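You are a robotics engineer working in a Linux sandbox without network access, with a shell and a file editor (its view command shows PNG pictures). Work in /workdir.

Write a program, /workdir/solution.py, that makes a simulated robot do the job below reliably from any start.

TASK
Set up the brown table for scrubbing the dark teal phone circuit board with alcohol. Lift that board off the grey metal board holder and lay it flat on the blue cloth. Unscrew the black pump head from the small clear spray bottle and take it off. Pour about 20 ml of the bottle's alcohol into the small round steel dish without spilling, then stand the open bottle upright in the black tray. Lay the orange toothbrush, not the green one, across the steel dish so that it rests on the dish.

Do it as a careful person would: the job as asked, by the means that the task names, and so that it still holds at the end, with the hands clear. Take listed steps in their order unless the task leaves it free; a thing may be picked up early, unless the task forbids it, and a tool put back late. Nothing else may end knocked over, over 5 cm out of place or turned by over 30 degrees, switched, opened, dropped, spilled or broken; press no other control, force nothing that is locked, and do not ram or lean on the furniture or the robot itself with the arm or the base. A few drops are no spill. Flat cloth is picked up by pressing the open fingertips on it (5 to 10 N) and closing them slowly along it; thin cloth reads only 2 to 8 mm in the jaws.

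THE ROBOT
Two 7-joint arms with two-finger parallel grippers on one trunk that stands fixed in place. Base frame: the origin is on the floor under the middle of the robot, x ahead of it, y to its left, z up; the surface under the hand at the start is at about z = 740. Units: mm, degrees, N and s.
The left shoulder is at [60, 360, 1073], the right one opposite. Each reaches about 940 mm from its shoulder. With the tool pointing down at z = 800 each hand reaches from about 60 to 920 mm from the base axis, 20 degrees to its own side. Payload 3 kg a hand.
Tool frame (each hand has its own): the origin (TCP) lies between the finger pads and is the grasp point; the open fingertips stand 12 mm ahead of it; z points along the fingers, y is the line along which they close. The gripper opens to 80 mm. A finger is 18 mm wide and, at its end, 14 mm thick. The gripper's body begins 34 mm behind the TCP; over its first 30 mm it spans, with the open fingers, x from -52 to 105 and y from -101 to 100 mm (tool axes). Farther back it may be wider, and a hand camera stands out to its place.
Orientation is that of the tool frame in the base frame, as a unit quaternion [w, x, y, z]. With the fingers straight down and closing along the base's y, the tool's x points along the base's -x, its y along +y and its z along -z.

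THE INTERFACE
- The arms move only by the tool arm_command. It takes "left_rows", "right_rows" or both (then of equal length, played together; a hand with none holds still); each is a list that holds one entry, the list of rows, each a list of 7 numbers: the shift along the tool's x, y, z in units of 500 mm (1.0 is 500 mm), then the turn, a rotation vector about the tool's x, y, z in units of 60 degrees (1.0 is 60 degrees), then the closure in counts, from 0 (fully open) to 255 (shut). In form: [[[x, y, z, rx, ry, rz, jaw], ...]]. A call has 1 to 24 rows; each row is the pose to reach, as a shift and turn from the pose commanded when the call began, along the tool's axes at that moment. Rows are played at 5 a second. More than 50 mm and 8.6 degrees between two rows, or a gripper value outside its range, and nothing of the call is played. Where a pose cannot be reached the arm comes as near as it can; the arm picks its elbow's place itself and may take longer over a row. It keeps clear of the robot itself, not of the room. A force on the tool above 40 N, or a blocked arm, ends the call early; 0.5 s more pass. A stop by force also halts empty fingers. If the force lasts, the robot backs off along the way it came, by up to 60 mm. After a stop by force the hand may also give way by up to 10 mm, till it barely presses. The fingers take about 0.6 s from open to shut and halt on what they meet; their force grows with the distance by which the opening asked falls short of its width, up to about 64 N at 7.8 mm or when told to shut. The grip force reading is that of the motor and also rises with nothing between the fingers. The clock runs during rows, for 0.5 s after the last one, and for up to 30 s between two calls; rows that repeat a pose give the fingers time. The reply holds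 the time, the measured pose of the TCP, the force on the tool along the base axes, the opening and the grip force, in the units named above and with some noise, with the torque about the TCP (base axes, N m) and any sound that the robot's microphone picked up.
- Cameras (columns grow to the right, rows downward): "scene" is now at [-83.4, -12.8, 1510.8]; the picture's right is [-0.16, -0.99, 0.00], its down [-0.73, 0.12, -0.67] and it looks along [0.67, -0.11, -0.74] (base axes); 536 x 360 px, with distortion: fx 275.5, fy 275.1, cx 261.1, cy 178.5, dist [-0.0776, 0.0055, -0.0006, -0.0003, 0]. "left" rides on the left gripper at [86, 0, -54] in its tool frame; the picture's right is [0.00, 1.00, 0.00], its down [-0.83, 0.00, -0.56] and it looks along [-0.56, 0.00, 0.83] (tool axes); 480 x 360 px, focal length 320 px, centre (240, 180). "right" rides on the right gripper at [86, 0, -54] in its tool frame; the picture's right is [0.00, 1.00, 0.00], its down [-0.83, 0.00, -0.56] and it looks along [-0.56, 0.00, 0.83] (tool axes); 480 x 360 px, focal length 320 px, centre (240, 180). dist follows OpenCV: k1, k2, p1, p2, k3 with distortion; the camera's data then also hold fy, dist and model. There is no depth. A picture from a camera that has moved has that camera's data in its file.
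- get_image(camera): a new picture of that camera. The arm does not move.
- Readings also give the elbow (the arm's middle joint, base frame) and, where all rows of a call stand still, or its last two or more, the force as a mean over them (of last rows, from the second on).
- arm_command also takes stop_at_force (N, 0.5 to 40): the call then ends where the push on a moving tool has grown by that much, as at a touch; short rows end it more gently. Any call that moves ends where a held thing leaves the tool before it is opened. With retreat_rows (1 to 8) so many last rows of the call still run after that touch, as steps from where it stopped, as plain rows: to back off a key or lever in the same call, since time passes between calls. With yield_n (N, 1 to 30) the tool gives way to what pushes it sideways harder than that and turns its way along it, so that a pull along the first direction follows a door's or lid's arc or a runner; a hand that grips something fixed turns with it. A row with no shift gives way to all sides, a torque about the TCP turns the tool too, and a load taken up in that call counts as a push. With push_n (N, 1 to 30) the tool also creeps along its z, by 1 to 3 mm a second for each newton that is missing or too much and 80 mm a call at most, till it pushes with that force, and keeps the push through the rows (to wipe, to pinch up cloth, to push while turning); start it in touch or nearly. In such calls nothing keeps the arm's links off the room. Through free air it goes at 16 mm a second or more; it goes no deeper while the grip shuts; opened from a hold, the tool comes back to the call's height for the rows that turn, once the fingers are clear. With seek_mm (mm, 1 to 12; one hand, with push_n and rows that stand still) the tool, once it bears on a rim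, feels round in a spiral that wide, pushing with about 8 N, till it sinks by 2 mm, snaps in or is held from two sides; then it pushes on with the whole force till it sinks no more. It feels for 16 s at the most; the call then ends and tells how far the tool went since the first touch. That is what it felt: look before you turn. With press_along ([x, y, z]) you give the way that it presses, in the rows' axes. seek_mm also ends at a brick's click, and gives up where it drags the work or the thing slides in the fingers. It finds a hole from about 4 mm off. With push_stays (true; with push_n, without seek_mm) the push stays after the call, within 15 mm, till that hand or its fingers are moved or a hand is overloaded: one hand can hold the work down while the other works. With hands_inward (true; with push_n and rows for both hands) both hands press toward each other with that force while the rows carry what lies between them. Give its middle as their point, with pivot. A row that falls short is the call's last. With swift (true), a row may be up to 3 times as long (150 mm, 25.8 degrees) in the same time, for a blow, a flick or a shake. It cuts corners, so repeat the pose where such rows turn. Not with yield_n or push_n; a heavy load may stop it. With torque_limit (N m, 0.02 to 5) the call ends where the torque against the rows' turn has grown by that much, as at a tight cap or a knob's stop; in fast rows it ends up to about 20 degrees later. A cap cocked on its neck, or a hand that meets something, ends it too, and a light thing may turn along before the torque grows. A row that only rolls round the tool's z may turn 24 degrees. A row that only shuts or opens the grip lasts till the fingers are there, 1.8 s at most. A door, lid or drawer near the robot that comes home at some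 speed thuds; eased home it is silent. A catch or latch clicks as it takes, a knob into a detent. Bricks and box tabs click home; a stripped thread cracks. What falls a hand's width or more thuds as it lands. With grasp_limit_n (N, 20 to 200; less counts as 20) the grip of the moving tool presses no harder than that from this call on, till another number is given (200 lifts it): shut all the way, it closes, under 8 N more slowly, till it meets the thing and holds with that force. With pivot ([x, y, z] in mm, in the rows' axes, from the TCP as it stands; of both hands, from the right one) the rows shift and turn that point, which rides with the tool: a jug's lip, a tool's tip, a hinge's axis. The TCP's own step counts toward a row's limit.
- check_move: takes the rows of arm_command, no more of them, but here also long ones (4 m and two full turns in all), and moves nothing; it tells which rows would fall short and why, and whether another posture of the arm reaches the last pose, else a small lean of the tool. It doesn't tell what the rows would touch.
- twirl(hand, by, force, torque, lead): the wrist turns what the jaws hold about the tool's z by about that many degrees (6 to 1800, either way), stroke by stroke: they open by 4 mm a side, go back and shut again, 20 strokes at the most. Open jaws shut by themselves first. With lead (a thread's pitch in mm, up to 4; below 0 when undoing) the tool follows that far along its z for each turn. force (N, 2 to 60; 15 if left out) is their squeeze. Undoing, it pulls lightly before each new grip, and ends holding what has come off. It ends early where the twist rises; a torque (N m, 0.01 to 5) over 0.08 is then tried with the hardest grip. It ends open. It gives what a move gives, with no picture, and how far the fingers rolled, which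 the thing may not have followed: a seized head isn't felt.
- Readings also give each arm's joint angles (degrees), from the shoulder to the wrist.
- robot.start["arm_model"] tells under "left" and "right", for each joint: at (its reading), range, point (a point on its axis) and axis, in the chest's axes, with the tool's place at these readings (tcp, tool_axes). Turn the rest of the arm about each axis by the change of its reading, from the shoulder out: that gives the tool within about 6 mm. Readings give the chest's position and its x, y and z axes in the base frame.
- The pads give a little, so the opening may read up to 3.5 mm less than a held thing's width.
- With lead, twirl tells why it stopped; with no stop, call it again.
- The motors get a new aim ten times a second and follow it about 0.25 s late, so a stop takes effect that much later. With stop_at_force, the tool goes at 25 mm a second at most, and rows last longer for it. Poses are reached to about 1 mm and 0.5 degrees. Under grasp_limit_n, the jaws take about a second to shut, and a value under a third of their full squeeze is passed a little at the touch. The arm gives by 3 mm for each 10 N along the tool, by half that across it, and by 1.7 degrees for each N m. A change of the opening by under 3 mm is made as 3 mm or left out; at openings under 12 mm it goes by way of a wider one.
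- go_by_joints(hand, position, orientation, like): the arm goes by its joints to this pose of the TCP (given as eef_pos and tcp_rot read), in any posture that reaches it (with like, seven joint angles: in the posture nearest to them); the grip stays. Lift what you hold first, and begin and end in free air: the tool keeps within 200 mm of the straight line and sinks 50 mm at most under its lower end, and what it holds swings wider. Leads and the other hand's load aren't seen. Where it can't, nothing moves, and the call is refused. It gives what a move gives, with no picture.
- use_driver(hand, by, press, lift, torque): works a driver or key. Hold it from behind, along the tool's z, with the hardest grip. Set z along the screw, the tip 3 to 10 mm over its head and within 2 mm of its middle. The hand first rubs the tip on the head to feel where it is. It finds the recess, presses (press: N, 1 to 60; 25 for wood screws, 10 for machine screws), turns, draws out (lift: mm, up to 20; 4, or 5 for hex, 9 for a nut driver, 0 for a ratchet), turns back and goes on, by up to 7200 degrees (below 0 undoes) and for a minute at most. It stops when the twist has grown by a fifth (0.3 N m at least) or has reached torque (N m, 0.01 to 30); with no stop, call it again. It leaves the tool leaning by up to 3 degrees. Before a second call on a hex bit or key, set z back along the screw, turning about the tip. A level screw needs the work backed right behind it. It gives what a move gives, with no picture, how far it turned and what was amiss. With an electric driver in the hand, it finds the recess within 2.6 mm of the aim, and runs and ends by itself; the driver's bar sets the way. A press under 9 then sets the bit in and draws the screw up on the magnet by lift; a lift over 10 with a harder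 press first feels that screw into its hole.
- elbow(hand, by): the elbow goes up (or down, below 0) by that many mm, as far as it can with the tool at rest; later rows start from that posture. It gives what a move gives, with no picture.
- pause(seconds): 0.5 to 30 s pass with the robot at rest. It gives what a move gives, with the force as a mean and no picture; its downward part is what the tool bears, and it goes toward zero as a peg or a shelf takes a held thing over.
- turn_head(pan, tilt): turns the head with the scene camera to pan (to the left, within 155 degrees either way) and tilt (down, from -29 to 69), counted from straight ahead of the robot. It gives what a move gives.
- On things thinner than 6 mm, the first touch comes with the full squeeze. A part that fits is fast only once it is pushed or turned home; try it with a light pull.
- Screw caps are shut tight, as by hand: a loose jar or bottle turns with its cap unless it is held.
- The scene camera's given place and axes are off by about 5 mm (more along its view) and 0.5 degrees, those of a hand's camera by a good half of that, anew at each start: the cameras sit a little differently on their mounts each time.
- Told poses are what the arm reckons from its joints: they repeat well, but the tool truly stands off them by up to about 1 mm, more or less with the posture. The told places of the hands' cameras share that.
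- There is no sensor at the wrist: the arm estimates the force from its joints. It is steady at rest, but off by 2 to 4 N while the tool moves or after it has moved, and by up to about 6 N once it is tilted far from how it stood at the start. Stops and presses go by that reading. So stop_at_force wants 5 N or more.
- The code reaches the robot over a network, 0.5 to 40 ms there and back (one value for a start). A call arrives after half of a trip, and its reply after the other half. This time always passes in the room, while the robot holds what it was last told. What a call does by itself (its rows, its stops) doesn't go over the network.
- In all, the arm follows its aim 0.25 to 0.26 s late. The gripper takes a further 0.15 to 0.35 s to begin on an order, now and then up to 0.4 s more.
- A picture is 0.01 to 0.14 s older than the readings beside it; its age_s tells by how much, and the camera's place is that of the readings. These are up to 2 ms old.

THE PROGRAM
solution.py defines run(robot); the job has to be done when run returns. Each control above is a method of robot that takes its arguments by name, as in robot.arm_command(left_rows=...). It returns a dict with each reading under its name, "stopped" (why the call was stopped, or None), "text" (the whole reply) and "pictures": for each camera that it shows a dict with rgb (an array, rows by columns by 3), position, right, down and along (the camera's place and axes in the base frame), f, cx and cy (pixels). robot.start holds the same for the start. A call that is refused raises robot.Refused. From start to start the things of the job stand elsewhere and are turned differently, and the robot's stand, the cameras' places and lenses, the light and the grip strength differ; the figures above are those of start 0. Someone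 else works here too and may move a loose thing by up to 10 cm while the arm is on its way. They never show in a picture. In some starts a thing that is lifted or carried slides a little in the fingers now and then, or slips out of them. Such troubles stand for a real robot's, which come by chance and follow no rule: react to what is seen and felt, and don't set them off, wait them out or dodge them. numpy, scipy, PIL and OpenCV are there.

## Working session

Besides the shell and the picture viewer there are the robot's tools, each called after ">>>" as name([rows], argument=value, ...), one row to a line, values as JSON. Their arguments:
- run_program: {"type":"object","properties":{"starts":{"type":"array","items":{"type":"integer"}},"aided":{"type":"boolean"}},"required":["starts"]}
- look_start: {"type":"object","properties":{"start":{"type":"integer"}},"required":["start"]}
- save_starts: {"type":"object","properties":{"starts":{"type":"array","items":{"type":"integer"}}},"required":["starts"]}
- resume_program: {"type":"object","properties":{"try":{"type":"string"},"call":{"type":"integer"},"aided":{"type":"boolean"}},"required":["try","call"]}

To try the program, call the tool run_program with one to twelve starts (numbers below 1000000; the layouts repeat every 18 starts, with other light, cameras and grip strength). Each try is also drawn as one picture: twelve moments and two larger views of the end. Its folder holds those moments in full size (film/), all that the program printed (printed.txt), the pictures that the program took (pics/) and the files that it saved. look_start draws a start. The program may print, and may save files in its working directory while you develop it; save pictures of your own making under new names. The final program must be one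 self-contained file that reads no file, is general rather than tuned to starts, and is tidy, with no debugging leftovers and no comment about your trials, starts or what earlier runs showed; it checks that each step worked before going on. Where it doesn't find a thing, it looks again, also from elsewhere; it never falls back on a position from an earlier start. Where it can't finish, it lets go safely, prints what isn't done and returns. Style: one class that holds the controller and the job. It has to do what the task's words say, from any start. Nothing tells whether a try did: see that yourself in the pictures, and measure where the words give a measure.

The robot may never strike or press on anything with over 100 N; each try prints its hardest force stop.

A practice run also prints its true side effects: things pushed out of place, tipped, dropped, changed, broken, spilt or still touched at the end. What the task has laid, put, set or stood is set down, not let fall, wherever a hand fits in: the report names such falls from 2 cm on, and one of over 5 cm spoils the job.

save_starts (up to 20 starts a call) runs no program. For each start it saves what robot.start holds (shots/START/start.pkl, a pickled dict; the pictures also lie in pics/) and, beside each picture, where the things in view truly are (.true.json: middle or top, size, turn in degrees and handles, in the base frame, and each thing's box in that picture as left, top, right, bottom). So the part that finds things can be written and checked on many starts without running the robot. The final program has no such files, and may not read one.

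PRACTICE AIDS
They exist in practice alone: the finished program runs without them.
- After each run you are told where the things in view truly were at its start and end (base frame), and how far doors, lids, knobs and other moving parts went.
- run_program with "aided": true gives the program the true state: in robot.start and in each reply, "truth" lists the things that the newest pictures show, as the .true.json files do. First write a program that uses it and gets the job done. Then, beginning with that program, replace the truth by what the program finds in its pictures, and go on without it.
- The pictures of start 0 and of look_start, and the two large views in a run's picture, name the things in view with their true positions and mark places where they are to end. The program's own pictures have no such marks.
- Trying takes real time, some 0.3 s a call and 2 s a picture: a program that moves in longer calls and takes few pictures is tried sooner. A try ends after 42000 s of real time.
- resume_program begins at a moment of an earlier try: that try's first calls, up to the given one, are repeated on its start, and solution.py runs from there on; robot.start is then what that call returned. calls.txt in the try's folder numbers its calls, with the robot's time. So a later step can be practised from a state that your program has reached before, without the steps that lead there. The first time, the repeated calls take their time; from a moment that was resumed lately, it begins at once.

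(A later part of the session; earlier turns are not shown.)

```bash
cd /workdir; sed -n 1,360p dev/job.py
```

```text
"""Set the table up for scrubbing a phone board with alcohol.

Lengths are in mm and angles in degrees. Poses are 4 x 4 matrices in the base frame. A thing's own frame lies at
the middle of its foot, with z up.
"""
from collections import namedtuple
from contextlib import suppress

import cv2
import numpy as np
from numpy.linalg import inv, norm
from scipy.ndimage import distance_transform_edt
from scipy.spatial.transform import Rotation


def shift(x=0.0, y=0.0, z=0.0):
    pose = np.eye(4)
    pose[:3, 3] = x, y, z
    return pose


def spin(x=0.0, y=0.0, z=0.0):
    """A turn given as a rotation vector."""
    pose = np.eye(4)
    pose[:3, :3] = cv2.Rodrigues(np.radians([x, y, z]))[0]
    return pose


def facing(bearing, tilt=0.0):
    """The tool pointing down, then raised by tilt toward the bearing. Its camera looks that way too."""
    return spin(z=bearing) @ spin(y=180 - tilt)


def turn_of(pose):
    return Rotation.from_matrix(pose[:3, :3]).as_rotvec(degrees=True)


def bearing_of(vector):
    return np.degrees(np.arctan2(vector[1], vector[0]))


def heading_of(tool):
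    """The bearing that a tool faces."""
    return bearing_of(np.cross(tool[:3, 1], UP))


def wrap(angle, middle=0.0):
    return (angle - middle + 180) % 360 - 180 + middle


def apply(pose, points):
    return np.asarray(points, float)[..., :3] @ pose[:3, :3].T + pose[:3, 3]


def grid(*axes):
    return np.stack(np.meshgrid(*axes, indexing="ij"), -1).reshape(-1, len(axes)).astype(float)


def edge(a, b, count, depth=9):
    """Marks along a straight edge. A mark is a point, the outward normal there and the thing's depth behind it."""
    a, b = np.array(a, float), np.array(b, float)
    normal = np.cross(b - a, UP) / norm(b - a)
    return [[*(a + (b - a) * (k + 0.5) / count), *normal, depth] for k in range(count)]


def box(length, width, height):
    corners = [(x * length / 2, y * width / 2, height) for x, y in ((1, 1), (-1, 1), (-1, -1), (1, -1), (1, 1))]
    return [mark for a, b in zip(corners, corners[1:]) for mark in edge(a, b, 10)]


def arc(radius, height, angles, depth=6):
    """Marks on a round thing that is seen along its x."""
    return [[radius * c, radius * s, height, c, s, 0, depth]
            for c, s in zip(np.cos(np.radians(angles)), np.sin(np.radians(angles)))]


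def flanks(radius, heights, depth):
    return [mark for height in heights for mark in arc(radius, height, (90, -90), depth)]


TABLE = 740.0
UP = np.array([0.0, 0.0, 1.0])
SIDE = {"left": 1, "right": -1}
STRAIGHT_ELBOW = 30.0
WANTED_ML = 20.0
ML_PER_MM = 1.0
# The level that stays in the bottle when it is tipped this far from upright.
LEVEL_AND_TIP = (2, 9, 21.5, 36.2, 48), (110, 103.2, 96, 90, 84.5)

# The table is mapped in cells; what is not bare counts as clutter or, if it is large, as an appliance.
CELL = 4
MAP_X, MAP_Y = np.arange(200, 1100, CELL), np.arange(-680, 760, CELL)
CLUTTER_HEIGHT, APPLIANCE_HEIGHT = 26, 135

# Outlines by which the things are recognised.
BOARD = [mark for a, b, count, depth in (
    ((-23, 24), (-23, -17), 8, 2), ((-24, -18), (-46, -18), 4, 3), ((-58, -25), (-22, -25), 7, 3),
    ((-46, -18), (-47, -8), 2, 2), ((-47, -8), (-58, -8), 2, 2), ((-10, 10), (-10, 23), 3, 5),
    ((-12, 25), (-22, 25), 2, 7), ((-5, -16), (-10, -4), 3, 7), ((35, -4), (59, -1), 6, 4),
    ((34.5, 7), (34.5, -3), 3, 7), ((60, 6), (50, 6), 3, 3), ((-12, -4), (-20, -4), 3, 6))
    for mark in edge((*a, 0), (*b, 0), count, depth)]
BRUSH_HALF_WIDTH = (-89, -83, -70, -40, -12, 2, 20, 50, 66, 82, 89), (2, 5, 6.5, 7, 6, 7, 4.5, 3.2, 5.6, 5.8, 2)
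BRUSH = [[x, side * half, 9 + x / 30, 0, side, 0, half]
         for x in range(-84, 85, 6) for half in [np.interp(x, *BRUSH_HALF_WIDTH)] for side in (1, -1)]
BRUSH += [[89 * way, y, 9.5 + 3.5 * way, way, 0, 0, 8] for way in (1, -1) for y in np.linspace(-2, 2, 7)]
BRUSH_BESIDE_LABEL = [mark for mark in BRUSH if not -70 < mark[0] < -14]
CAP = (flanks(12.3, (98, 102, 106, 109), 6) + flanks(6.6, (124, 127, 130), 3)
       + arc(6.6, 131, range(-60, 61, 24), 3) + arc(12.3, 95, range(110, 251, 20)))

# A trait: across its marks, at least `spread` to either side, a colour cue falls by about `contrast`.
# A look: the traits (outline first), the turn after which it repeats (0 if round), its first height, the least score.
Trait = namedtuple("Trait", "marks cue contrast spread")
Look = namedtuple("Look", "traits period height least")
LOOKS = {
    "board": Look([Trait(BOARD, "teal", 0.25, 1.3)], 360, 25.5, 0.53),
    "cloth": Look([Trait(box(186, 186, 4), "blue", 0.7, 5)], 90, 0, 0.5),
    "bottle": Look([Trait(CAP, "black", 0.6, 1.3)], 0, 0, 0.8),
    "open bottle": Look([Trait(flanks(19, range(3, 40, 3), 3), "warm", 0.1, 1.5)], 0, 4, 0.78),
    "dish": Look([Trait(arc(40, 19, range(0, 360, 8)), "grey", 0.14, 1.8),
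                  Trait(arc(31, 8, range(0, 360, 20), 20), "pale", 0.3, 20)], 0, 0, 0.6),
    "tray": Look([Trait(box(150, 190, 10), "black", 0.5, 3)], 180, 0, 0.56),
    "brush": Look([Trait(BRUSH_BESIDE_LABEL, "orange", 0.4, 2.5), Trait(BRUSH, "red", 0.3, 2.5)], 360, 0, 0.6),
}

# The hands work on the bottle in the air between them; these grasps are given in the bottle's frame.
STATION = shift(560, -30, TABLE + 107) @ spin(z=-100)
BODY_GRASP = shift(z=38) @ facing(0, 90)
SHOULDER_GRASP = shift(z=76) @ facing(180, 25)
HEAD_GRASP = shift(z=103) @ facing(90)
COLLAR_GRASP = shift(z=108) @ facing(200, 90) @ spin(z=180)
STANDBY = {"left": shift(560, 300, 1000) @ facing(-90, 30), "right": shift(520, -260, 1030) @ facing(30)}

# Things that are carried: points that bound them, their width in the jaws, the squeeze, their pose on the table.
Cargo = namedtuple("Cargo", "points width force rest")
CARGO = {
    "board": Cargo(grid((-59, 0, 59), (-25, 25), [0]), 49.5, 20, shift(z=4)),
    "bottle": Cargo(np.vstack([arc(19, z, range(0, 360, 30)) for z in (0, 40, 80, 104)]), 37, 40, shift(z=-2)),
    "pump head": Cargo(grid((-12, 12), (-12, 12), range(10, 140, 25)), 24, 30,
                       shift(z=13.5) @ facing(0) @ inv(COLLAR_GRASP)),
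    "brush": Cargo(grid(range(-90, 91, 30), (-7, 7), (2, 15)), 11, 25, shift()),
}
Load = namedtuple("Load", "name grasp")

# In the tool frame: the hand as spheres (x, y, z, radius), a point that its camera sees well, and how far that
# point has to be moved to show past a load.
HAND = np.array([[0, 28, 3, 9], [0, -28, 3, 9], [0, 33, -20, 12], [0, -33, -20, 12], [-35, 0, -55, 22],
                 [88, 0, -58, 25], [0, 0, -140, 58], [0, 0, -220, 65]]
                + [[0, y, -62, 30] for y in (-75, -38, 0, 38, 75)])
SIGHT = np.array([-58.0, 0.0, 222.0])
PAST = {("left", "bottle"): (60, 0, 0), ("right", "bottle"): (0, 125, 0), ("right", "brush"): (0, 100, 0)}


class Job:
    """Controller, sight and steps of the job. A RuntimeError stands for a trouble after which a step is retried."""

    def __init__(self, robot):
        self.robot = robot
        self.state = robot.start
        self.jaws = {hand: 0.0 for hand in SIDE}
        self.load = {hand: None for hand in SIDE}
        self.parked = {hand: False for hand in SIDE}
        self.mount = {hand: self.calibrate(hand) for hand in SIDE}
        self.known = {}
        self.rest_height = {name: np.full((len(MAP_X), len(MAP_Y)), look.height) for name, look in LOOKS.items()}
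        self.overview = self.bare = self.top = self.tall = None
        self.full_level = self.level = None

    # ---- The arms

    def pose(self, hand):
        w, x, y, z = self.state[hand + "_tcp_rot"]
        pose = shift(*self.state[hand + "_eef_pos"])
        pose[:3, :3] = Rotation.from_quat([x, y, z, w]).as_matrix()
        return pose

    def gap(self, hand):
        return self.state[hand + "_finger_gap"]

    def holds(self, hand, name):
        return bool(self.load[hand]) and self.load[hand].name == name

    @staticmethod
    def outward(hand, pose):
        """Bearing of a pose as seen from the shoulder."""
        return bearing_of(pose[:2, 3] - (60, 360 * SIDE[hand]))

    def coordinates(self, hand, pose, wrist=-45.0):
        """Position, lean and twist of a tool pose; the twist is wound so that the last joint is near `wrist`."""
        axis = np.cross(-UP, pose[:3, 2])
        lean = axis / max(norm(axis), 1e-9) * np.degrees(np.arctan2(norm(axis), -pose[2, 2]))
        twist = bearing_of(-(spin(*-lean) @ pose)[:2, 0])
        return np.r_[pose[:3, 3], lean, wrap(twist, self.outward(hand, pose) + SIDE[hand] * wrist)]

    @staticmethod
    def compose(coordinates):
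        return shift(*coordinates[:3]) @ spin(*coordinates[3:6]) @ facing(coordinates[6])

    def chain(self, hand, joints):
        """The tool's pose at these joint angles, and how it moves with each of them."""
        model = self.robot.start["arm_model"][hand]
        frame, points, axes = shift(*self.state["chest position"]), [], []
        for point, axis, angle in zip(np.array(model["point"]), np.array(model["axis"]), joints - model["at"]):
            points.append(apply(frame, point))
            axes.append(frame[:3, :3] @ axis)
            frame = frame @ shift(*point) @ spin(*axis * angle) @ shift(*-point)
        tool = shift(*model["tcp"])
        tool[:3, :3] = np.transpose(model["tool_axes"])
        tool = frame @ tool
        return tool, np.hstack([np.cross(axes, tool[:3, 3] - points) / 300, axes]).T

    def posture(self, hand, pose):
        """Elbow-up joint angles for a pose, and how far they stay from their limits (below 0: out of reach)."""
        low, high = np.transpose(self.robot.start["arm_model"][hand]["range"])
        low[3], high[3] = STRAIGHT_ELBOW, high[3] + 4
        goal, outward = self.coordinates(hand, pose), self.outward(hand, pose)
        joints = usual = np.array([-SIDE[hand] * outward, 25, 0, 115, 0, 40, SIDE[hand] * (goal[6] - outward)])
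        for share in (0.5, 1.0):
            aim = self.compose(goal * [1, 1, 1, share, share, share, 1])
            for count in range(20):
                tool, jacobian = self.chain(hand, joints)
                error = np.r_[(aim - tool)[:3, 3] / 300, np.radians(turn_of(aim @ inv(tool)))]
                solver = jacobian.T @ inv(jacobian @ jacobian.T + 1e-3 * np.eye(6))
                ease = 0.05 * np.radians(usual - joints) - 0.3 * ((2 * joints - low - high) / (high - low)) ** 11
                step = solver @ error + (count < 13) * (ease - solver @ jacobian @ ease)
                step *= 0.3 / max(np.abs(step).max(), 0.3)
                joints = np.clip(joints + np.degrees(step), low + 3, high - 3)
        return joints, np.minimum(joints - low, high - joints).min() if norm(error) < 0.004 else -1.0

    def play(self, hand, poses, **options):
        """Take the tool through poses. True if a touch that was asked for ended the move."""
        self.parked[hand] = False
        for first in range(0, len(poses), 24):
            part = poses[first:first + 24]
            steps = inv(self.pose(hand)) @ np.array(part)
            rows = [np.r_[step[:3, 3] / 500, turn_of(step) / 60, self.jaws[hand]].tolist() for step in steps]
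            self.state = self.robot.arm_command(**{hand + "_rows": [rows]}, **options)
            stopped = self.state["stopped"]
            self.check_holds()
            if stopped and "stop_at_force" in options:
                return True
            miss = inv(part[-1]) @ self.pose(hand)
            if stopped or norm(miss[:3, 3]) > 8 or norm(turn_of(miss)) > 4:
                raise RuntimeError(f"the {hand} hand fell short: {stopped or 'out of reach'}")
        return False

    def course(self, hand, here, pose):
        """The coordinates at one pose, and their change on the way to another."""
        start = self.coordinates(hand, here, self.state[hand + "_joint angles"][6])
        way = self.coordinates(hand, pose) - start
        if norm(way[:3]) < 100 and norm(turn_of(inv(here) @ pose)) < 30:
            way[6] = wrap(way[6])
        return start, way

    def path(self, hand, here, pose, step=30, turn=6):
        """Poses along a straight line, at most `step` and `turn` apart."""
        start, way = self.course(hand, here, pose)
        count = int(max(norm(way[:3]) / step, (norm(way[3:6]) + abs(way[6])) / turn)) + 1
        return [self.compose(start + way * (k + 1) / count) for k in range(count)]

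    def move(self, hand, pose, step=30, turn=6, **options):
        return self.play(hand, self.path(hand, self.pose(hand), pose, step, turn), **options)

    def rise(self, hand, height):
        pose = self.pose(hand)
        if height > pose[2, 3] + 3:
            self.move(hand, shift(z=height - pose[2, 3]) @ pose, step=20)

    def swing(self, hand, pose):
        """A move by the joints, high over the table, that ends with the elbow up."""
        x, y, z, w = Rotation.from_matrix(pose[:3, :3]).as_quat().tolist()
        self.state = self.robot.go_by_joints(hand=hand, position=pose[:3, 3].tolist(), orientation=[w, x, y, z],
                                             like=self.posture(hand, pose)[0].tolist())
        self.parked[hand] = False
        if self.state["stopped"]:
            raise RuntimeError(f"the {hand} arm was stopped: {self.state['stopped']}")

    def travel(self, hand, pose):
        """Go up, across and down to a pose."""
        if self.parked[hand]:
            self.swing(hand, shift(z=max(1000 - pose[2, 3], 0)) @ pose)
        else:
            self.rise(hand, pose[2, 3])
            over = shift(z=self.pose(hand)[2, 3] - pose[2, 3]) @ pose
            if not np.allclose(over, self.pose(hand), rtol=0, atol=[0.05, 0.05, 0.05, 5]):
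                self.move(hand, over)
        self.move(hand, pose, step=20)

    def park(self, hand):
        """Take an empty hand out of the way of the other one and of the head camera."""
        if not self.parked[hand]:
            with suppress(RuntimeError):
                self.rise(hand, 1000)
            if self.pose(hand)[2, 3] < 940:
                raise RuntimeError(f"the {hand} hand can't be lifted")
            inside = 250 - SIDE[hand] * self.pose(hand)[1, 3]
            if inside > 0 and any(self.load.values()):
                self.move(hand, shift(y=SIDE[hand] * inside) @ self.pose(hand))
            self.swing(hand, shift(390, 490 * SIDE[hand], 1100) @ facing(0))
            self.parked[hand] = True

    def lower(self, hand, pose):
        """Go down gently to a pose or a touch; a lone stop may be noise. Gives the height that is left."""
        left = np.inf
        for force in (5, 8, 12):
            touched = self.move(hand, pose, step=2.5, stop_at_force=force)
            before, left = left, self.pose(hand)[2, 3] - pose[2, 3]
            if not touched or left < 3 or before - left < 2:
                break
        return left

    def wait(self, seconds):
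        self.state = self.robot.pause(seconds=seconds)

    def set_jaws(self, hand, opening, **options):
        self.jaws[hand] = 255 * (1 - min(opening, 80) / 80)
        self.state = self.robot.arm_command(**{hand + "_rows": [[[0.0] * 6 + [self.jaws[hand]]] * 3]}, **options)

    def release(self, hand, opening):
        self.load[hand] = None
        self.set_jaws(hand, opening)

    def grip(self, hand, name, grasp, width=None, force=None):
        """Shut the jaws on a thing, and open them again if what they meet is not as wide as it."""
        opening = self.gap(hand)
        self.set_jaws(hand, 0, grasp_limit_n=force or CARGO[name].force)
        if abs(self.gap(hand) - (width or CARGO[name].width)) > 3.5:
            self.release(hand, opening)
            raise RuntimeError(f"the {hand} hand missed the {name}")
        self.load[hand] = Load(name, grasp)

    def check_holds(self):
        """Jaws that have lost their squeeze get time to close: on a narrower part, or on nothing."""
        for hand, load in self.load.items():
            for _ in range(6):
                if load and self.state[hand + "_gripper_force"] < 5:
                    self.wait(1)
            if load and self.gap(hand) < 4:
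                self.load[hand] = None
                raise RuntimeError(f"the {load.name} slipped out of the {hand} hand")

    # ---- Pictures

    @staticmethod
    def project(picture, points):
        ray = np.asarray(points, np.float32) - np.float32(picture["position"])
        depth = np.maximum(ray @ np.float32(picture["along"]), 1)
        x, y = ray @ np.float32(picture["right"]) / depth, ray @ np.float32(picture["down"]) / depth
        if "dist" in picture:
            k1, k2, p1, p2, k3 = np.float32(picture["dist"])
            r = np.minimum(x * x + y * y, 3)
            gain = 1 + r * (k1 + r * (k2 + r * k3))
            x, y = (x * gain + 2 * p1 * x * y + p2 * (r + 2 * x * x), y * gain + p1 * (r + 2 * y * y) + 2 * p2 * x * y)
        return (np.float32(picture["cx"] + picture["f"] * x - 0.5),
                np.float32(picture["cy"] + picture.get("fy", picture["f"]) * y - 0.5))

    def sample(self, picture, image, points):
        """Values of an image at a two-dimensional array of points in space; NaN where they are out of view."""
        return cv2.remap(image, *self.project(picture, points), cv2.INTER_LINEAR, borderValue=[np.nan] * 3)

    def calibrate(self, hand):
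```

```bash
cd /workdir; sed -n 360,720p dev/job.py
```

```text
    def calibrate(self, hand):
        """How far a hand's camera sits off its told place (tool axes), from the edges of the open fingers."""
        picture, tool = self.state["pictures"][hand], self.pose(hand)
        image = cv2.GaussianBlur(np.sqrt(np.float32(picture["rgb"]).mean(2)), (0, 0), 1.5)
        edges = np.array([[7.7, 2.5, 10, 7.7, 7, 10, 0, 0, 0.5], [7.7, 9.9, -5, 7.7, 9.9, 8, 0, 0.5, 0],
                          [4.7, 7.2, -6.85, -5.3, 7.2, -6.85, 0, 0.5, 0]])
        points = np.vstack(np.linspace(edges[:, :3], edges[:, 3:6], 6)) + (0, self.gap(hand) / 2, 0)
        normals = np.tile(edges[:, 6:], (6, 1))
        points, normals = (np.vstack([half, half * (1, -1, 1)]) for half in (points, normals))
        offset = np.zeros(3)
        for size, count in ((1, 10), (0.5, 2), (0.25, 2), (0.125, 2)):
            trials = offset + size * grid(*[np.arange(-count, count + 1)] * 3)
            outer, inner = (self.sample(picture, image, apply(tool, points + way * normals - trials[:, None]))
                            for way in (1, -1))
            offset = trials[np.nan_to_num(np.clip(outer - inner, -1, 3)).mean(1).argmax()]
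        return offset

    def look(self, camera):
        """A new picture; from a hand, with its camera's true place and a mask of the fingers and their load."""
        picture = dict(self.robot.get_image(camera=camera)["pictures"][camera])
        picture["hidden"] = np.zeros(picture["rgb"].shape[:2], np.uint8)
        if camera in SIDE:
            tool, load = self.pose(camera), self.load[camera]
            picture["position"] = picture["position"] + tool[:3, :3] @ self.mount[camera]
            finger = grid((-10, 10), (0, 13), (13, -20)) + (0, self.gap(camera) / 2, 0)
            finger[3::4, 1] += 12
            shapes = [apply(tool, finger * (1, side, 1)) for side in (1, -1)]
            if load:
                shapes.append(apply(tool @ inv(load.grasp), CARGO[load.name].points))
            for points in shapes:
                hull = cv2.convexHull(np.int32(np.clip(np.transpose(self.project(picture, points)), -5000, 5000)))
                cv2.fillConvexPoly(picture["hidden"], hull, 1)
                cv2.polylines(picture["hidden"], [hull], True, 1, 10)
        return picture

    @staticmethod
    def cue(picture, colour):
        """An image that is high where the colour shows, whatever the light."""
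        if colour not in picture:
            r, g, b = cv2.split(np.log(cv2.GaussianBlur(np.float32(picture["rgb"]), (0, 0), 0.7) + 10))
            image = {"teal": g - r - 2 * np.abs(g - b - 0.05).clip(0.2), "blue": b - np.maximum(r, g),
                     "black": -g - 0.7 * np.abs(b - r), "grey": np.minimum(b - r, 0.1) + g - r,
                     "orange": np.minimum(r - b, 1.8 * (g - b)), "pale": np.minimum(r, b),
                     "warm": r - b, "red": r, "dark": -g, "wet": b - r - g}[colour]
            picture[colour] = np.where(picture["hidden"] > 0, np.float32("nan"), image)
        return picture[colour]

    def match(self, picture, trait, places, spread=0.0, turned=False, in_view=0.75):
        """For each place (x, y, z, yaw), how well a trait shows there, from 0 to 1.

        Unless it is turned by the yaw, it faces the camera. It scores less if under `in_view` of it can be seen.
        """
        image, marks, spread = self.cue(picture, trait.cue), np.array(trait.marks), max(spread, trait.spread)
        point, normal = marks[:, :3], marks[:, 3:6]
        x, y, z = np.float32(np.vstack([point - normal * np.minimum(marks[:, 6:], spread), point + normal * spread])).T
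        scores = []
        for part in np.array_split(np.float32(places), len(places) // 8000 + 1):
            yaw = part[:, 3:] if turned else bearing_of((part[:, :3] - picture["position"]).T)[:, None]
            c, s = np.float32(np.cos(np.radians(yaw))), np.float32(np.sin(np.radians(yaw)))
            points = np.stack([c * x - s * y, s * x + c * y, z + 0 * c], -1) + part[:, None, :3]
            inner, outer = np.split(self.sample(picture, image, points), 2, axis=1)
            step = np.tanh(1.5 * np.maximum((inner - outer) / trait.contrast, -0.2))
            scores.append(np.nansum(step, 1) / np.maximum(np.isfinite(step).sum(1), in_view * len(marks)))
        return np.concatenate(scores).clip(0)

    def candidates(self, name, picture, places, in_view):
        """The few best fits (score, pose) of a thing that begin at some of these places, the best one first."""
        look = LOOKS[name]

        def score(trials, spread):
            shares = [self.match(picture, trait, trials, spread, look.period > 0, in_view) for trait in look.traits]
            return np.prod(shares, axis=0) ** (1 / len(shares))

        scores, fits = score(places, 1.3 * CELL), []
        while len(fits) < 5 and scores.max() > 0:
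            best = places[scores.argmax()]
            scores[(norm(places[:, :3] - best[:3], axis=1) < 14) & (np.abs(wrap(places[:, 3] - best[3])) < 40)] = 0
            pixel = norm(best[:3] - picture["position"]) / picture["f"]
            for size in (1.6, 0.8, 0.4):
                steps = size * np.arange(-3, 4)
                trials = best + grid(steps, steps, [0], steps if look.period else [0])
                values = score(trials, max(2.6 * size, 1.7 * pixel))
                best = trials[values.argmax()]
            fits.append((values.max(), shift(*best[:3]) @ spin(z=best[3])))
        return sorted(fits, key=lambda fit: -fit[0])

    def search(self, name, picture, cells):
        """Fits of a thing anywhere on these map cells, at any turn and at the height at which it would rest there."""
        look, outline = LOOKS[name], LOOKS[name].traits[0]
        points = np.dstack([*np.meshgrid(MAP_X, MAP_Y, indexing="ij"), TABLE + self.rest_height[name]])
        if outline.spread >= 3:
            cells = cells & (MAP_X % (2 * CELL) == 0)[:, None] & (MAP_Y % (2 * CELL) == 0)
        if look.period == 360:
            image = self.cue(picture, outline.cue)
            lit = self.sample(picture, image, points + 4 * UP) > np.nanmedian(image) + 0.5 * outline.contrast
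            cells = cells & (cv2.dilate(np.uint8(lit), np.ones((9, 9))) > 0)
        places = np.vstack([np.insert(points[cells], 3, yaw, axis=1) for yaw in range(0, max(look.period, 1), 6)])
        return self.candidates(name, picture, places, 1.0 if look.period == 360 else 0.65) if len(places) else []

    @staticmethod
    def cells_near(pose, radius):
        return np.hypot(MAP_X[:, None] - pose[0, 3], MAP_Y - pose[1, 3]) < radius

    @staticmethod
    def accept(name, fits):
        return fits[0][1] if fits and fits[0][0] > LOOKS[name].least else None

    def confirm(self, name, picture, pose, reach=4, in_view=0.35):
        """The exact pose of a thing that should show close to this one, or None."""
        steps = np.arange(-reach, reach + 1, 2)
        turns = np.arange(-reach, reach + 1, 4) if LOOKS[name].period else [0]
        places = np.r_[pose[:3, 3], bearing_of(pose[:2, 0])] + grid(steps, steps, [0], turns)
        return self.accept(name, self.candidates(name, picture, places, in_view))

    # ---- The table

    def survey(self):
        """Clear the head camera's view, and map where the table is bare, cluttered or built up."""
        for hand in SIDE:
            self.park(hand)
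        if self.overview is None:
            self.state = self.robot.turn_head(pan=-3, tilt=50)
        self.overview = self.look("scene")
        points = grid(MAP_X, MAP_Y, [TABLE]).reshape(len(MAP_X), -1, 3)
        colours = self.sample(self.overview, np.float32(self.overview["rgb"]), points)
        r, g, b = cv2.split(np.log(cv2.GaussianBlur(colours, (0, 0), 0.8) + 10))
        middle = self.cells_near(shift(650), 280)
        brown = np.all([np.abs(value - np.nanmedian(value[middle])) < limit
                        for value, limit in ((r - b, 0.16), (r - g, 0.09), (g, 0.45))], axis=0)
        labels = cv2.connectedComponents(np.uint8(self.opened(brown, 8)))[1]
        self.bare = labels == np.bincount(labels[middle & (labels > 0)], minlength=1).argmax()
        self.top = np.maximum.accumulate(~self.opened(~self.bare, 55), axis=0)
        built = self.top & ~self.bare
        for name in ("cloth", "tray"):
            for _, pose in self.search(name, self.overview, built)[:1]:
                built &= ~self.outline(name, pose, 15)
        self.tall = built & (distance_transform_edt(~self.opened(built, 68), CELL) < 30)
        self.top &= ~self.tall

    @staticmethod
    def opened(cells, radius):
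        """The part of a region into which a disc of this radius fits."""
        core = distance_transform_edt(cells, CELL) > radius
        return distance_transform_edt(~core, CELL) <= radius if core.any() else core

    @staticmethod
    def footprint(points, margin):
        cells = np.zeros((len(MAP_X), len(MAP_Y)), np.uint8)
        hull = cv2.convexHull(np.int32((points[:, 1::-1] - (MAP_Y[0], MAP_X[0])) / CELL + 0.5))
        cv2.fillConvexPoly(cells, hull, 1)
        cv2.polylines(cells, [hull], True, 1, max(1, 2 * margin // CELL))
        return cells > 0

    def outline(self, name, pose, margin):
        return self.footprint(apply(pose, LOOKS[name].traits[0].marks), margin)

    def spheres(self, hand):
        """The shape of a hand and its load, in the tool frame."""
        load = self.load[hand]
        points = apply(inv(load.grasp), CARGO[load.name].points) if load else np.empty((0, 3))
        return np.vstack([HAND, np.insert(points, 3, 0, axis=1)])

    def above(self, hand, pose):
        """A pose, raised if need be till hand and load would pass over an appliance."""
        spheres = self.spheres(hand)
        lowest = (apply(pose, spheres)[:, 2] - spheres[:, 3]).min()
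        return shift(z=max(TABLE + APPLIANCE_HEIGHT + 20 - lowest, 0)) @ pose

    def room_gauge(self, hand, target=None):
        """A function that tells how much room hand and load have at some tool poses. The target is no obstacle."""
        clutter = ~self.bare
        if target:
            clutter &= ~self.outline(target, self.known[target], 22) & ~self.outline("cloth", self.known["cloth"], 18)
        for name, margin in (("dish", 10), ("tray", 2)):
            if name in self.known and name != target:
                clutter |= self.outline(name, self.known[name], margin)
        relief = [(TABLE + height, distance_transform_edt(~cells, CELL))
                  for height, cells in ((CLUTTER_HEIGHT, clutter), (APPLIANCE_HEIGHT, self.tall)) if cells.any()]
        spheres = self.spheres(hand)

        def room(poses):
            x, y, z = np.array([apply(pose, spheres) for pose in poses]).T
            cell = tuple(np.clip(np.searchsorted(axis, at), 0, len(axis) - 1) for axis, at in ((MAP_X, x), (MAP_Y, y)))
            return min((np.hypot(away[cell], np.maximum(z - top, 0)) - spheres[:, 3:]).clip(None, 45).min()
                       for top, away in relief)

        return room

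    def choose(self, hand, options, target=None):
        """Of options (cost, tool poses), a cheap one that is well in reach and leaves room round hand and load."""
        room = self.room_gauge(hand, target)

        def cost(option):
            least = room(option[1])
            return option[0] - least - 12 * min(least, 0)

        for _, poses in sorted(options, key=cost):
            if all(self.posture(hand, pose)[1] > 8 for pose in poses):
                return poses
        return None

    def carry(self, hand, pose):
        """Take a load to a pose, crossing the table no higher than is needed."""
        here, room = self.pose(hand), self.room_gauge(hand)
        for height in np.arange(pose[2, 3], self.above(hand, pose)[2, 3] + 15, 15):
            start, end = (shift(z=height - place[2, 3]) @ place for place in (here, pose))
            if room([start] + self.path(hand, start, end, step=15)) > 12:
                break
        self.move(hand, start, step=20)
        self.travel(hand, end)
        self.move(hand, pose, step=20)

    def aim(self, hand, pose, veer):
        """Point a hand's camera at a place, turning by about `veer`; a load keeps its tilt. False if out of reach."""
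        tool, load = self.pose(hand), self.load[hand]
        tilts = [bearing_of(-tool[2, [2, 0]])] if load else (0, 15, 30)
        x, y, z = SIGHT + PAST.get((hand, load and load.name), 0)
        views = []
        for turn, tilt, side in grid(range(-180, 180, 30), tilts, (y, -y)):
            view = shift(*pose[:3, 3]) @ facing(heading_of(tool) + turn, tilt) @ shift(-x, side, -z)
            if SIDE[hand] * view[1, 3] > -240:
                views.append((abs(abs(turn) - veer) / 2 + 3 * tilt, [self.above(hand, view), shift(z=-20) @ view]))
        chosen = self.choose(hand, views)
        if chosen:
            self.travel(hand, chosen[0])
        return bool(chosen)

    def guesses(self, name):
        """Where to look for a thing: where it was, where the head camera suggests, and then all over the table."""
        if name in self.known:
            yield self.known[name]
        cells = self.top & ~self.opened(self.bare, 24) if LOOKS[name].period else self.top
        yield from (pose for _, pose in self.search(name, self.overview, cells)[:3])
        yield from (shift(x, y, TABLE) for x in (450, 640, 830) for y in (-440, -220, 0, 220, 400))

    def locate(self, hand, name):
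        """Find a thing in the middle of a hand camera's view. Glare can hide it, so each place gets two sides."""
        for guess in self.guesses(name):
            veer = 0
            for _ in range(4):
                if not self.aim(hand, guess, veer):
                    break
                seen = self.accept(name, self.search(name, self.look(hand), self.cells_near(guess, 150)))
                if seen is None and veer:
                    break
                if seen is not None and norm((seen - guess)[:2, 3]) < 30:
                    self.known[name] = seen
                    return seen
                guess, veer = (guess, 90) if seen is None else (seen, 0)
        raise RuntimeError(f"the {name} was not found")

    def goal_at(self, hand, name, options, height):
        """The best of options (cost, tool pose) that are given in a thing's frame, to be come down to from a height."""
        pose, here = self.known[name], self.pose(hand)
        goals = [(cost + norm(self.course(hand, here, pose @ goal)[1][3:]) / 12,
                  [pose @ goal, shift(z=height) @ pose @ goal]) for cost, goal in options]
        chosen = self.choose(hand, goals, name)
        if not chosen:
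            raise RuntimeError(f"the {name} is out of reach")
        return inv(pose) @ chosen[0]

    def approach(self, hand, name, grasps, heights):
        """Come down over a thing in stages, looking at each, and begin anew if it has been moved. Gives the grasp."""
        for _ in range(4):
            pose = self.locate(hand, name)
            grasp = self.goal_at(hand, name, grasps, heights[0])
            for height in heights:
                self.travel(hand, shift(z=height) @ pose @ grasp)
                pose = self.confirm(name, self.look(hand), pose)
                if pose is None:
                    break
                self.known[name] = pose
            else:
                self.travel(hand, shift(z=14) @ pose @ grasp)
                return pose @ grasp
        raise RuntimeError(f"the {name} is not where it was seen")

    def pick(self, hand, name, grasps, opening, heights, width=None):
        self.set_jaws(hand, opening)
        pose = self.approach(hand, name, grasps, heights)
        if self.lower(hand, pose) > 9:
            raise RuntimeError(f"something is in the way at the {name}")
        self.grip(hand, name, inv(self.known[name]) @ self.pose(hand), width)
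        self.move(hand, shift(z=25) @ self.pose(hand), step=6)

    def deliver(self, hand, name, places, hidden=False):
        """Set the load down at one of some places on a thing, which is sought anew if it has been moved.

        If the load hides the thing from the hand's camera, the head camera has to tell that.
        """
        for anew in (False, True):
            pose = self.locate(hand, name) if anew else self.known[name]
            place = pose @ self.goal_at(hand, name, places, 36)
            self.carry(hand, shift(z=36) @ place)
            if hidden and not self.has_moved(name, pose):
                break
            if not hidden and self.confirm(name, self.look(hand), pose, in_view=0.2) is not None:
                break
        return self.set_down(hand, place)

    def set_down(self, hand, pose):
        """Lower the load till it rests, let go and draw back. Gives the pose in which it was left."""
        load = self.load[hand]
        if self.lower(hand, pose) > 20:
            raise RuntimeError(f"something is in the way under the {load.name}")
        left = self.pose(hand) @ inv(load.grasp)
        self.release(hand, self.gap(hand) + 13)
        self.move(hand, self.pose(hand) @ shift(z=-60), step=12)
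        self.bare &= ~self.footprint(apply(left, CARGO[load.name].points), 8)
        return left

    def put_aside(self, hand):
        """Set a hand's load down on a free part of the table."""
        load = self.load[hand]
        rest = CARGO[load.name].rest @ load.grasp
        rest = spin(z=-heading_of(rest)) @ rest
        spots = [(np.hypot(x - 580, y - 170) / 40 + abs(turn) / 30,
                  [shift(x, SIDE[hand] * y, TABLE) @ spin(z=-SIDE[hand] * turn) @ rest])
                 for x, y, turn in grid(range(440, 740, 20), range(40, 420, 20), range(-30, 91, 30))]
        spot = self.choose(hand, spots)
        if not spot:
            raise RuntimeError(f"there is no free place for the {load.name}")
        self.travel(hand, self.above(hand, spot[0]))
        self.travel(hand, shift(z=30) @ spot[0])
        return self.set_down(hand, spot[0])

    # ---- The bottle between the hands

    def read_level(self, expected, highest):
        """Bring the right hand's bottle to the station and measure how high the alcohol stands in it, or None."""
        self.travel("right", STATION @ self.load["right"].grasp)
        if self.parked["left"]:
            self.travel("left", STANDBY["left"])
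        levels = []
        for offset in (0, -6, 4, -10, -3):
            self.move("left", STATION @ shift(-150, 0, np.clip(expected, 24, 48) + offset + 51) @ facing(0, 62))
            self.wait(1)
            picture = self.look("left")
            foot = self.find_foot(picture)
            level = None if foot is None else self.find_surface(picture, foot, highest)
            if level is None:
                continue
            for other in levels:
                if abs(level - other) < 1.6:
                    self.load["right"] = Load("bottle", inv(foot) @ self.pose("right"))
                    return (level + other) / 2
            levels.append(level)
            expected = level
        return None

    def profile(self, picture, colour, pose, heights):
        """A cue's median across the bottle at each height."""
        points = apply(pose, grid([0], np.arange(-13, 13.1, 0.5), heights)).reshape(-1, len(heights), 3)
        return np.nan_to_num(np.median(self.sample(picture, self.cue(picture, colour), points), axis=0))

    def thin_lines(self, picture, pose, heights, way):
        """How strongly a thin dark (way 1) or bright (way -1) line runs across the bottle at each height."""
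        line, above, below = (way * self.profile(picture, "dark", pose, heights + z) for z in (0, 1.9, -1.9))
        return (line - np.maximum(above, below)).clip(0)

    def find_foot(self, picture):
```

```bash
cd /workdir; sed -n 720,1100p dev/job.py
```

```text
    def find_foot(self, picture):
        """The pose of the bottle that hangs at the station, by its dark flanks and the bright band of its bottom."""
        steps = np.arange(-20, 20, 0.25)
        places = np.insert(apply(STATION, grid([0], steps, [0])), 3, 0, axis=1)
        scores = self.match(picture, Trait(flanks(19, range(10, 56, 3), 1), "dark", 0.15, 1.2), places)
        if scores.max() < 0.4:
            return None
        axis = STATION @ shift(y=steps[scores.argmax()])
        steps -= 10
        band = self.thin_lines(picture, axis, steps + 1.5, -1)
        lowest = steps[np.argmax(band > 0.5 * band.max())]
        return axis @ shift(z=steps[(band * (steps < lowest + 2)).argmax()]) if band.max() > 0.03 else axis

    def find_surface(self, picture, foot, highest):
        """The height under which the bottle looks darker and bluer; a dark line, at times faint, marks it."""
        heights = np.arange(7, highest, 0.25)
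        below, above = (np.mean([self.profile(picture, "wet", foot, heights + way * z) for z in (1, 2, 3, 4)], axis=0)
                        for way in (-1, 1))
        scores = 0.1 * np.tanh((below - above) / 0.1) + 2 * self.thin_lines(picture, foot, heights, 1)
        return heights[scores.argmax()] if scores.max() > 0.05 else None

    def pass_left(self):
        self.move("right", STATION @ self.load["right"].grasp, step=5)
        self.set_jaws("left", 64)
        self.move("left", STATION @ BODY_GRASP @ shift(z=-130))
        self.move("left", STATION @ BODY_GRASP, step=15)
        self.grip("left", "bottle", BODY_GRASP, force=60)
        self.release("right", 54)

    def pass_right(self):
        self.hold_upright()
        grasp = shift(z=max(self.load["left"].grasp[2, 3] - 49, 0)) @ SHOULDER_GRASP
        self.set_jaws("right", 56)
        self.travel("right", STANDBY["right"])
        self.move("right", shift(z=30) @ STATION @ grasp @ shift(z=-70))
        self.move("right", STATION @ grasp, step=10)
        self.grip("right", "bottle", grasp)
        self.release("left", 64)
        self.move("left", self.pose("left") @ shift(z=-140), step=15)

    def measure_slide(self):
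        """Note how far the bottle has slid along its axis in the left hand, from the outermost edge of its foot.

        A change counts only if that edge stays put while the hand turns against the background.
        """
        slides, edges = np.arange(-2, 34, 0.25), np.inf
        for again in (False, True):
            if again:
                self.move("left", self.pose("left") @ spin(y=-5), turn=2)
            picture, bottle = self.look("left"), self.pose("left") @ inv(BODY_GRASP)
            image = np.log(cv2.GaussianBlur(np.float32(picture["rgb"]), (0, 0), 0.8) + 10)
            rims = [apply(bottle, [arc(radius, 2 - z, range(-90, 91, 3)) for z in slides]) for radius in (18.4, 17.6)]
            step = cv2.blur(self.sample(picture, image, rims[0]) - self.sample(picture, image, rims[1]), (7, 1))
            edges = np.minimum(edges, np.percentile(norm(step, axis=2), 25, axis=1))
            scores = [edges[k] / (edges[k + 12:k + 36].max() + 0.008) for k in range(len(edges) - 24)]
            grasp = shift(z=slides[np.argmax(scores)]) @ BODY_GRASP
            if abs(grasp[2, 3] - self.load["left"].grasp[2, 3]) < 3:
                return
        self.load["left"] = Load("bottle", grasp)

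    def hold_upright(self):
        """Bring the left hand's bottle to the station. Low over the table it has to lean, to keep the wrist up."""
        home = STATION @ self.load["left"].grasp
        if self.pose("left")[2, 2] < -0.3:
            self.rise("left", home[2, 3])
            self.move("left", home @ spin(y=45), step=20, turn=4)
        self.move("left", home, step=20, turn=4)
        self.measure_slide()
        self.move("left", STATION @ self.load["left"].grasp, step=5)

    def unscrew(self):
        """Undo the pump head and leave it loose on the neck. False if it is off already."""
        grasp = STATION @ HEAD_GRASP
        if norm((self.pose("right") - grasp)[:3, 3]) > 30:
            self.set_jaws("right", 44)
            self.travel("right", STANDBY["right"])
            self.travel("right", shift(z=70) @ grasp)
            if self.confirm("bottle", self.look("right"), STATION @ shift(z=2), reach=8) is None:
                return False
        self.move("right", grasp, step=10)
        self.jaws["right"] = 255.0
        for _ in range(3):
            self.state = self.robot.twirl(hand="right", by=-720, force=40, lead=-3, torque=1.5)
            if "come off" in self.state["text"]:
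                lift = self.pose("right")[2, 3] - grasp[2, 3]
                self.move("right", shift(z=min(5 - lift, 0)) @ self.pose("right"), step=1, stop_at_force=5)
                self.release("right", 44)
                return True
        raise RuntimeError("the pump head does not come off its thread")

    def draw_head(self):
        """Take the loose pump head from the side, so that it can be laid flat, and draw its tube out."""
        grasp = STATION @ COLLAR_GRASP
        self.rise("right", 1040)
        self.hold_upright()
        self.move("right", shift(STATION[0, 3], STATION[1, 3] - 200, 1030) @ facing(-60))
        self.move("right", grasp @ shift(z=-150))
        self.move("right", grasp, step=15)
        self.grip("right", "pump head", COLLAR_GRASP)
        if self.move("right", shift(z=15) @ grasp, step=4, stop_at_force=15):
            self.release("right", 44)
            raise RuntimeError("the pump head is still caught on its thread")
        self.move("right", shift(z=130) @ grasp, step=15)
        self.move("right", shift(z=130) @ grasp @ shift(z=-120), step=20)

    def pouring(self, spot, tip):
        """Tool pose that holds the bottle's lip as low over the dish as its rim allows; the spot's x is the way."""
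        height = np.interp(tip, (70, 83, 106), (51, 25, 20.5))
        return spot @ shift(-28, 0, height) @ spin(y=tip) @ shift(-9, 0, -104) @ self.load["left"].grasp

    def tip_bottle(self):
        """Tip the bottle over the dish once, as far as leaves in it what has to stay."""
        tip = np.interp(self.full_level - (WANTED_ML + 1) / ML_PER_MM, *LEVEL_AND_TIP)
        if self.pose("left")[2, 2] > -0.3:
            self.move("left", self.pose("left") @ spin(y=55), turn=4)
        for _ in range(4):
            dish = self.locate("left", "dish")
            outward = self.outward("left", dish)
            ways = [(abs(way + 75) / 10, [self.pouring(dish @ spin(z=outward + way), angle) for angle in (70, tip)])
                    for way in range(-150, -49, 10)]
            chosen = self.choose("left", ways, "dish")
            if not chosen:
                raise RuntimeError("the dish is out of reach")
            way = spin(z=heading_of(chosen[0]))
            self.move("left", dish @ way @ facing(0, 35) @ shift(-20, 0, -150), step=20, turn=4)
            dish = self.confirm("dish", self.look("left"), dish)
            if dish is None:
                continue
            self.move("left", shift(z=40) @ self.pouring(dish @ way, 70) @ spin(y=-8), step=15, turn=3)
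            self.move("left", shift(z=12) @ self.pouring(dish @ way, 70), step=10, turn=2)
            if self.has_moved("dish", dish):
                self.rise("left", 890)
                continue
            self.measure_slide()
            self.move("left", self.pouring(dish @ way, 70), step=6)
            self.level = None
            try:
                self.play("left", [self.pouring(dish @ way, a) for a in [*np.arange(tip, 70, -8)[::-1]] + [tip] * 3])
            finally:
                if self.load["left"]:
                    reached = 90 + np.degrees(np.arcsin(self.pose("left")[2, 0]))
                    self.play("left", [self.pouring(dish @ way, a) for a in [*np.arange(reached - 6, 70, -6), 70]])
            self.wait(2)
            self.move("left", shift(z=90) @ self.pose("left") @ spin(y=-20), step=15, turn=4)
            return
        raise RuntimeError("the dish is not where it was seen")

    def has_moved(self, name, pose):
        """Whether the head camera shows a thing near this pose, but no longer at it."""
        picture = self.look("scene")
        if self.confirm(name, picture, pose, reach=16) is not None:
            return False
        return self.accept(name, self.search(name, picture, self.cells_near(pose, 130) & self.bare)) is not None

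    # ---- The steps

    def board_is_laid(self):
        board, cloth = self.locate("left", "board"), self.locate("left", "cloth")
        return board[2, 3] < TABLE + 12 and np.abs(apply(inv(cloth) @ board, CARGO["board"].points)).max() < 100

    def lay_board(self):
        if not self.load["left"]:
            self.survey()
            for _, bottle in self.search("bottle", self.overview, self.top)[:1]:
                self.tall |= self.cells_near(bottle, 35)
            if "board" in self.known and self.board_is_laid():
                return
            self.locate("left", "cloth")
            grasps = [(0, shift(-3, 0, -5) @ facing(turn, 15) @ shift(z=-12)) for turn in (0, 180)]
            self.pick("left", "board", grasps, 62, (50,))
            self.rest_height["board"][~self.cells_near(self.known["board"], 30)] = 4
        grasp = self.load["left"].grasp
        places = [(np.hypot(x, y) / 2, shift(x, y, 18.5 - grasp[2, 3]) @ spin(z=turn) @ grasp)
                  for x, y, turn in grid(range(-24, 25, 12), range(-24, 25, 12), range(0, 360, 30))]
        self.known["board"] = self.deliver("left", "cloth", places)
        if not self.board_is_laid():
            raise RuntimeError("the board does not lie on the cloth")

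    def open_bottle(self):
        if not self.load["left"] and not self.load["right"]:
            self.survey()
            self.locate("right", "tray")
            self.pick("right", "bottle", [(0, spin(z=-100) @ HEAD_GRASP)], 60, (60, 20), width=24)
            self.load["right"] = Load("bottle", HEAD_GRASP)
        if self.holds("right", "bottle"):
            self.full_level = self.level = self.read_level(48, 76)
            if self.level is None:
                raise RuntimeError("the alcohol's level can't be read")
            self.pass_left()
        if not self.load["right"]:
            self.hold_upright()
            if self.unscrew():
                self.draw_head()
        if self.load["right"]:
            if self.load["left"]:
                self.move("left", shift(-20, 260, 30) @ STATION @ self.load["left"].grasp, step=20)
            self.put_aside("right")
        self.park("right")

    def pour(self):
        """Pour, and check by the level that enough has run out. It ends with the bottle in the right hand."""
        for _ in range(3):
            if not self.load["left"] and not self.load["right"]:
                raise RuntimeError("the bottle is no longer held")
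            if self.level is None:
                if self.load["left"]:
                    self.pass_right()
                self.level = self.read_level(self.full_level - WANTED_ML / ML_PER_MM, min(self.full_level + 3, 59))
            if self.level is None:
                print("The bottle was tipped for the wanted amount, but its level could not be read afterwards.")
                return
            poured = (self.full_level - self.level) * ML_PER_MM
            if poured > 0.8 * WANTED_ML:
                print(f"About {poured:.0f} ml are poured.")
                return
            if not self.load["left"]:
                self.pass_left()
                self.move("right", self.pose("right") @ shift(z=-70), step=12)
                self.park("right")
            self.tip_bottle()
        raise RuntimeError("too little alcohol has run out")

    def stand_bottle(self):
        if self.load["right"]:
            self.park("left")
            places = [(np.hypot(x, y) / 6, shift(x, y, 1) @ spin(z=turn) @ self.load["right"].grasp)
                      for x, y, turn in grid((-38, -20, 0, 20, 38), (-58, -30, 0, 30, 58), range(0, 360, 30))]
            self.deliver("right", "tray", places)
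        else:
            self.locate("right", "tray")
        floor = self.footprint(apply(self.known["tray"], grid((-55, 55), (-75, 75), [0])), 0)
        bottle = self.accept("open bottle", self.search("open bottle", self.look("right"), floor))
        if bottle is None:
            raise RuntimeError("the bottle is not seen standing in the tray")
        self.known["open bottle"] = bottle

    def brush_is_laid(self):
        """Whether the dish shows under the brush's middle. It is partly hidden there, so less of it will do."""
        self.rest_height["brush"] = 13 * self.cells_near(self.known["dish"], 40)
        middle = self.locate("right", "brush") @ shift(x=-8)
        fits = self.search("dish", self.look("right"), self.cells_near(middle, 22))
        return any(score > 0.7 * LOOKS["dish"].least for score, _ in fits)

    def pick_brush(self):
        """Take the toothbrush near its middle or, if there is no room for the fingers there, by an end."""
        dish = shift(z=26) @ self.locate("right", "dish")
        tilts = [tilt for tilt in (0, 20, -20, -35)
                 if any(self.posture("right", dish @ facing(turn, tilt))[1] > 12 for turn in range(0, 360, 30))]
        costs = {-8: 0, 0: 10, -16: 10, 20: 48, -40: 48, -58: 50, -74: 54, 74: 60}
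        grasps = [(costs[x] + abs(tilt), shift(x, 0, 1 + abs(tilt) / 7) @ facing(turn, tilt) @ shift(z=-12))
                  for x, turn, tilt in grid(list(costs), (0, 180), tilts)]
        self.pick("right", "brush", grasps, 34, (65, 16))

    def lay_brush(self):
        if not self.load["right"]:
            self.survey()
            self.tall |= self.cells_near(self.known["open bottle"], 22)
            if "brush" in self.known and self.brush_is_laid():
                return
            self.pick_brush()
        grasp = self.load["right"].grasp
        if abs(grasp[0, 3] + 8) > 18:
            self.known["brush"] = self.put_aside("right")
            raise RuntimeError("the toothbrush had to be moved to a free place to be taken by its middle")
        across = shift(z=12.5) @ spin(y=-6) @ shift(x=-apply(grasp, (0, 0, 8))[0]) @ grasp
        places = [(0, spin(z=turn) @ across) for turn in range(0, 360, 15)]
        self.known["brush"] = self.deliver("right", "dish", places, hidden=True)
        if not self.brush_is_laid():
            raise RuntimeError("the toothbrush does not lie across the dish")

    # ---- The job

    def recover(self):
        """After a trouble, take empty hands out of the way and lift those that hold something."""
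        for hand in ("right", "left"):
            if not self.load[hand] and not self.parked[hand]:
                if self.jaws[hand] == 255:
                    self.release(hand, self.gap(hand) + 16)
                tool = self.pose(hand)
                if tool[2, 3] < 990:
                    with suppress(RuntimeError):
                        self.move(hand, tool @ shift(z=-60 if tool[2, 2] < -0.7 else -140), step=12)
                self.park(hand)
        for hand in SIDE:
            if self.load[hand]:
                self.rise(hand, 885)

    def let_go(self):
        if self.load["right"]:
            self.put_aside("right")
        if self.holds("left", "bottle"):
            self.park("right")
            self.pass_right()
            self.park("left")
            self.put_aside("right")
        if self.load["left"]:
            self.put_aside("left")

    def attempt(self, action, tries):
        for _ in range(tries):
            try:
                action()
                return True
            except (RuntimeError, self.robot.Refused) as trouble:
                print(f"Trouble: {trouble}.")
            if action != self.recover:
                self.attempt(self.recover, 2)
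        return False

    def run(self):
        steps = [(self.lay_board, "laying the board on the cloth"), (self.open_bottle, "taking the pump head off"),
                 (self.pour, "pouring the alcohol"), (self.stand_bottle, "standing the bottle in the tray"),
                 (self.lay_brush, "laying the toothbrush across the dish")]
        while steps and self.attempt(steps[0][0], 6):
            steps.pop(0)
        self.attempt(self.let_go, 3)
        self.attempt(self.recover, 2)
        print("Not done: " + "; ".join(text for _, text in steps) + "." if steps else "Done.")


def run(robot):
    Job(robot).run()
```

```bash
cd /workdir; ls runs | tail -12; grep -n -i -B6 -A8 "fell short" runs/037_start19/trace.txt | cut -c1-220 | head -60; cat runs/037_start19/printed.txt
```

```text
035_start5
036_start11
036_start16
036_start2
036_start3
036_start4
037_start19
037_start20
037_start23
037_start26
037_start27
037_start33
Trouble: the left hand fell short: out of reach.
About 21 ml are poured.
[300]   brush #29 ok 0.94 at [ 704 -281  740] err [3, 5, 0]
[312] inhand brush right off [-7, 1, 0] tilt 6
Done.
# t 329.4 levels 55.625 34.5 tips [90.6] least {'clot': 0.62, 'boar': 0.8, 'tray': 0.97, 'bott': 0.92, 'dish': 0.77, 'open': 0.98, 'brus': 0.94}
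```

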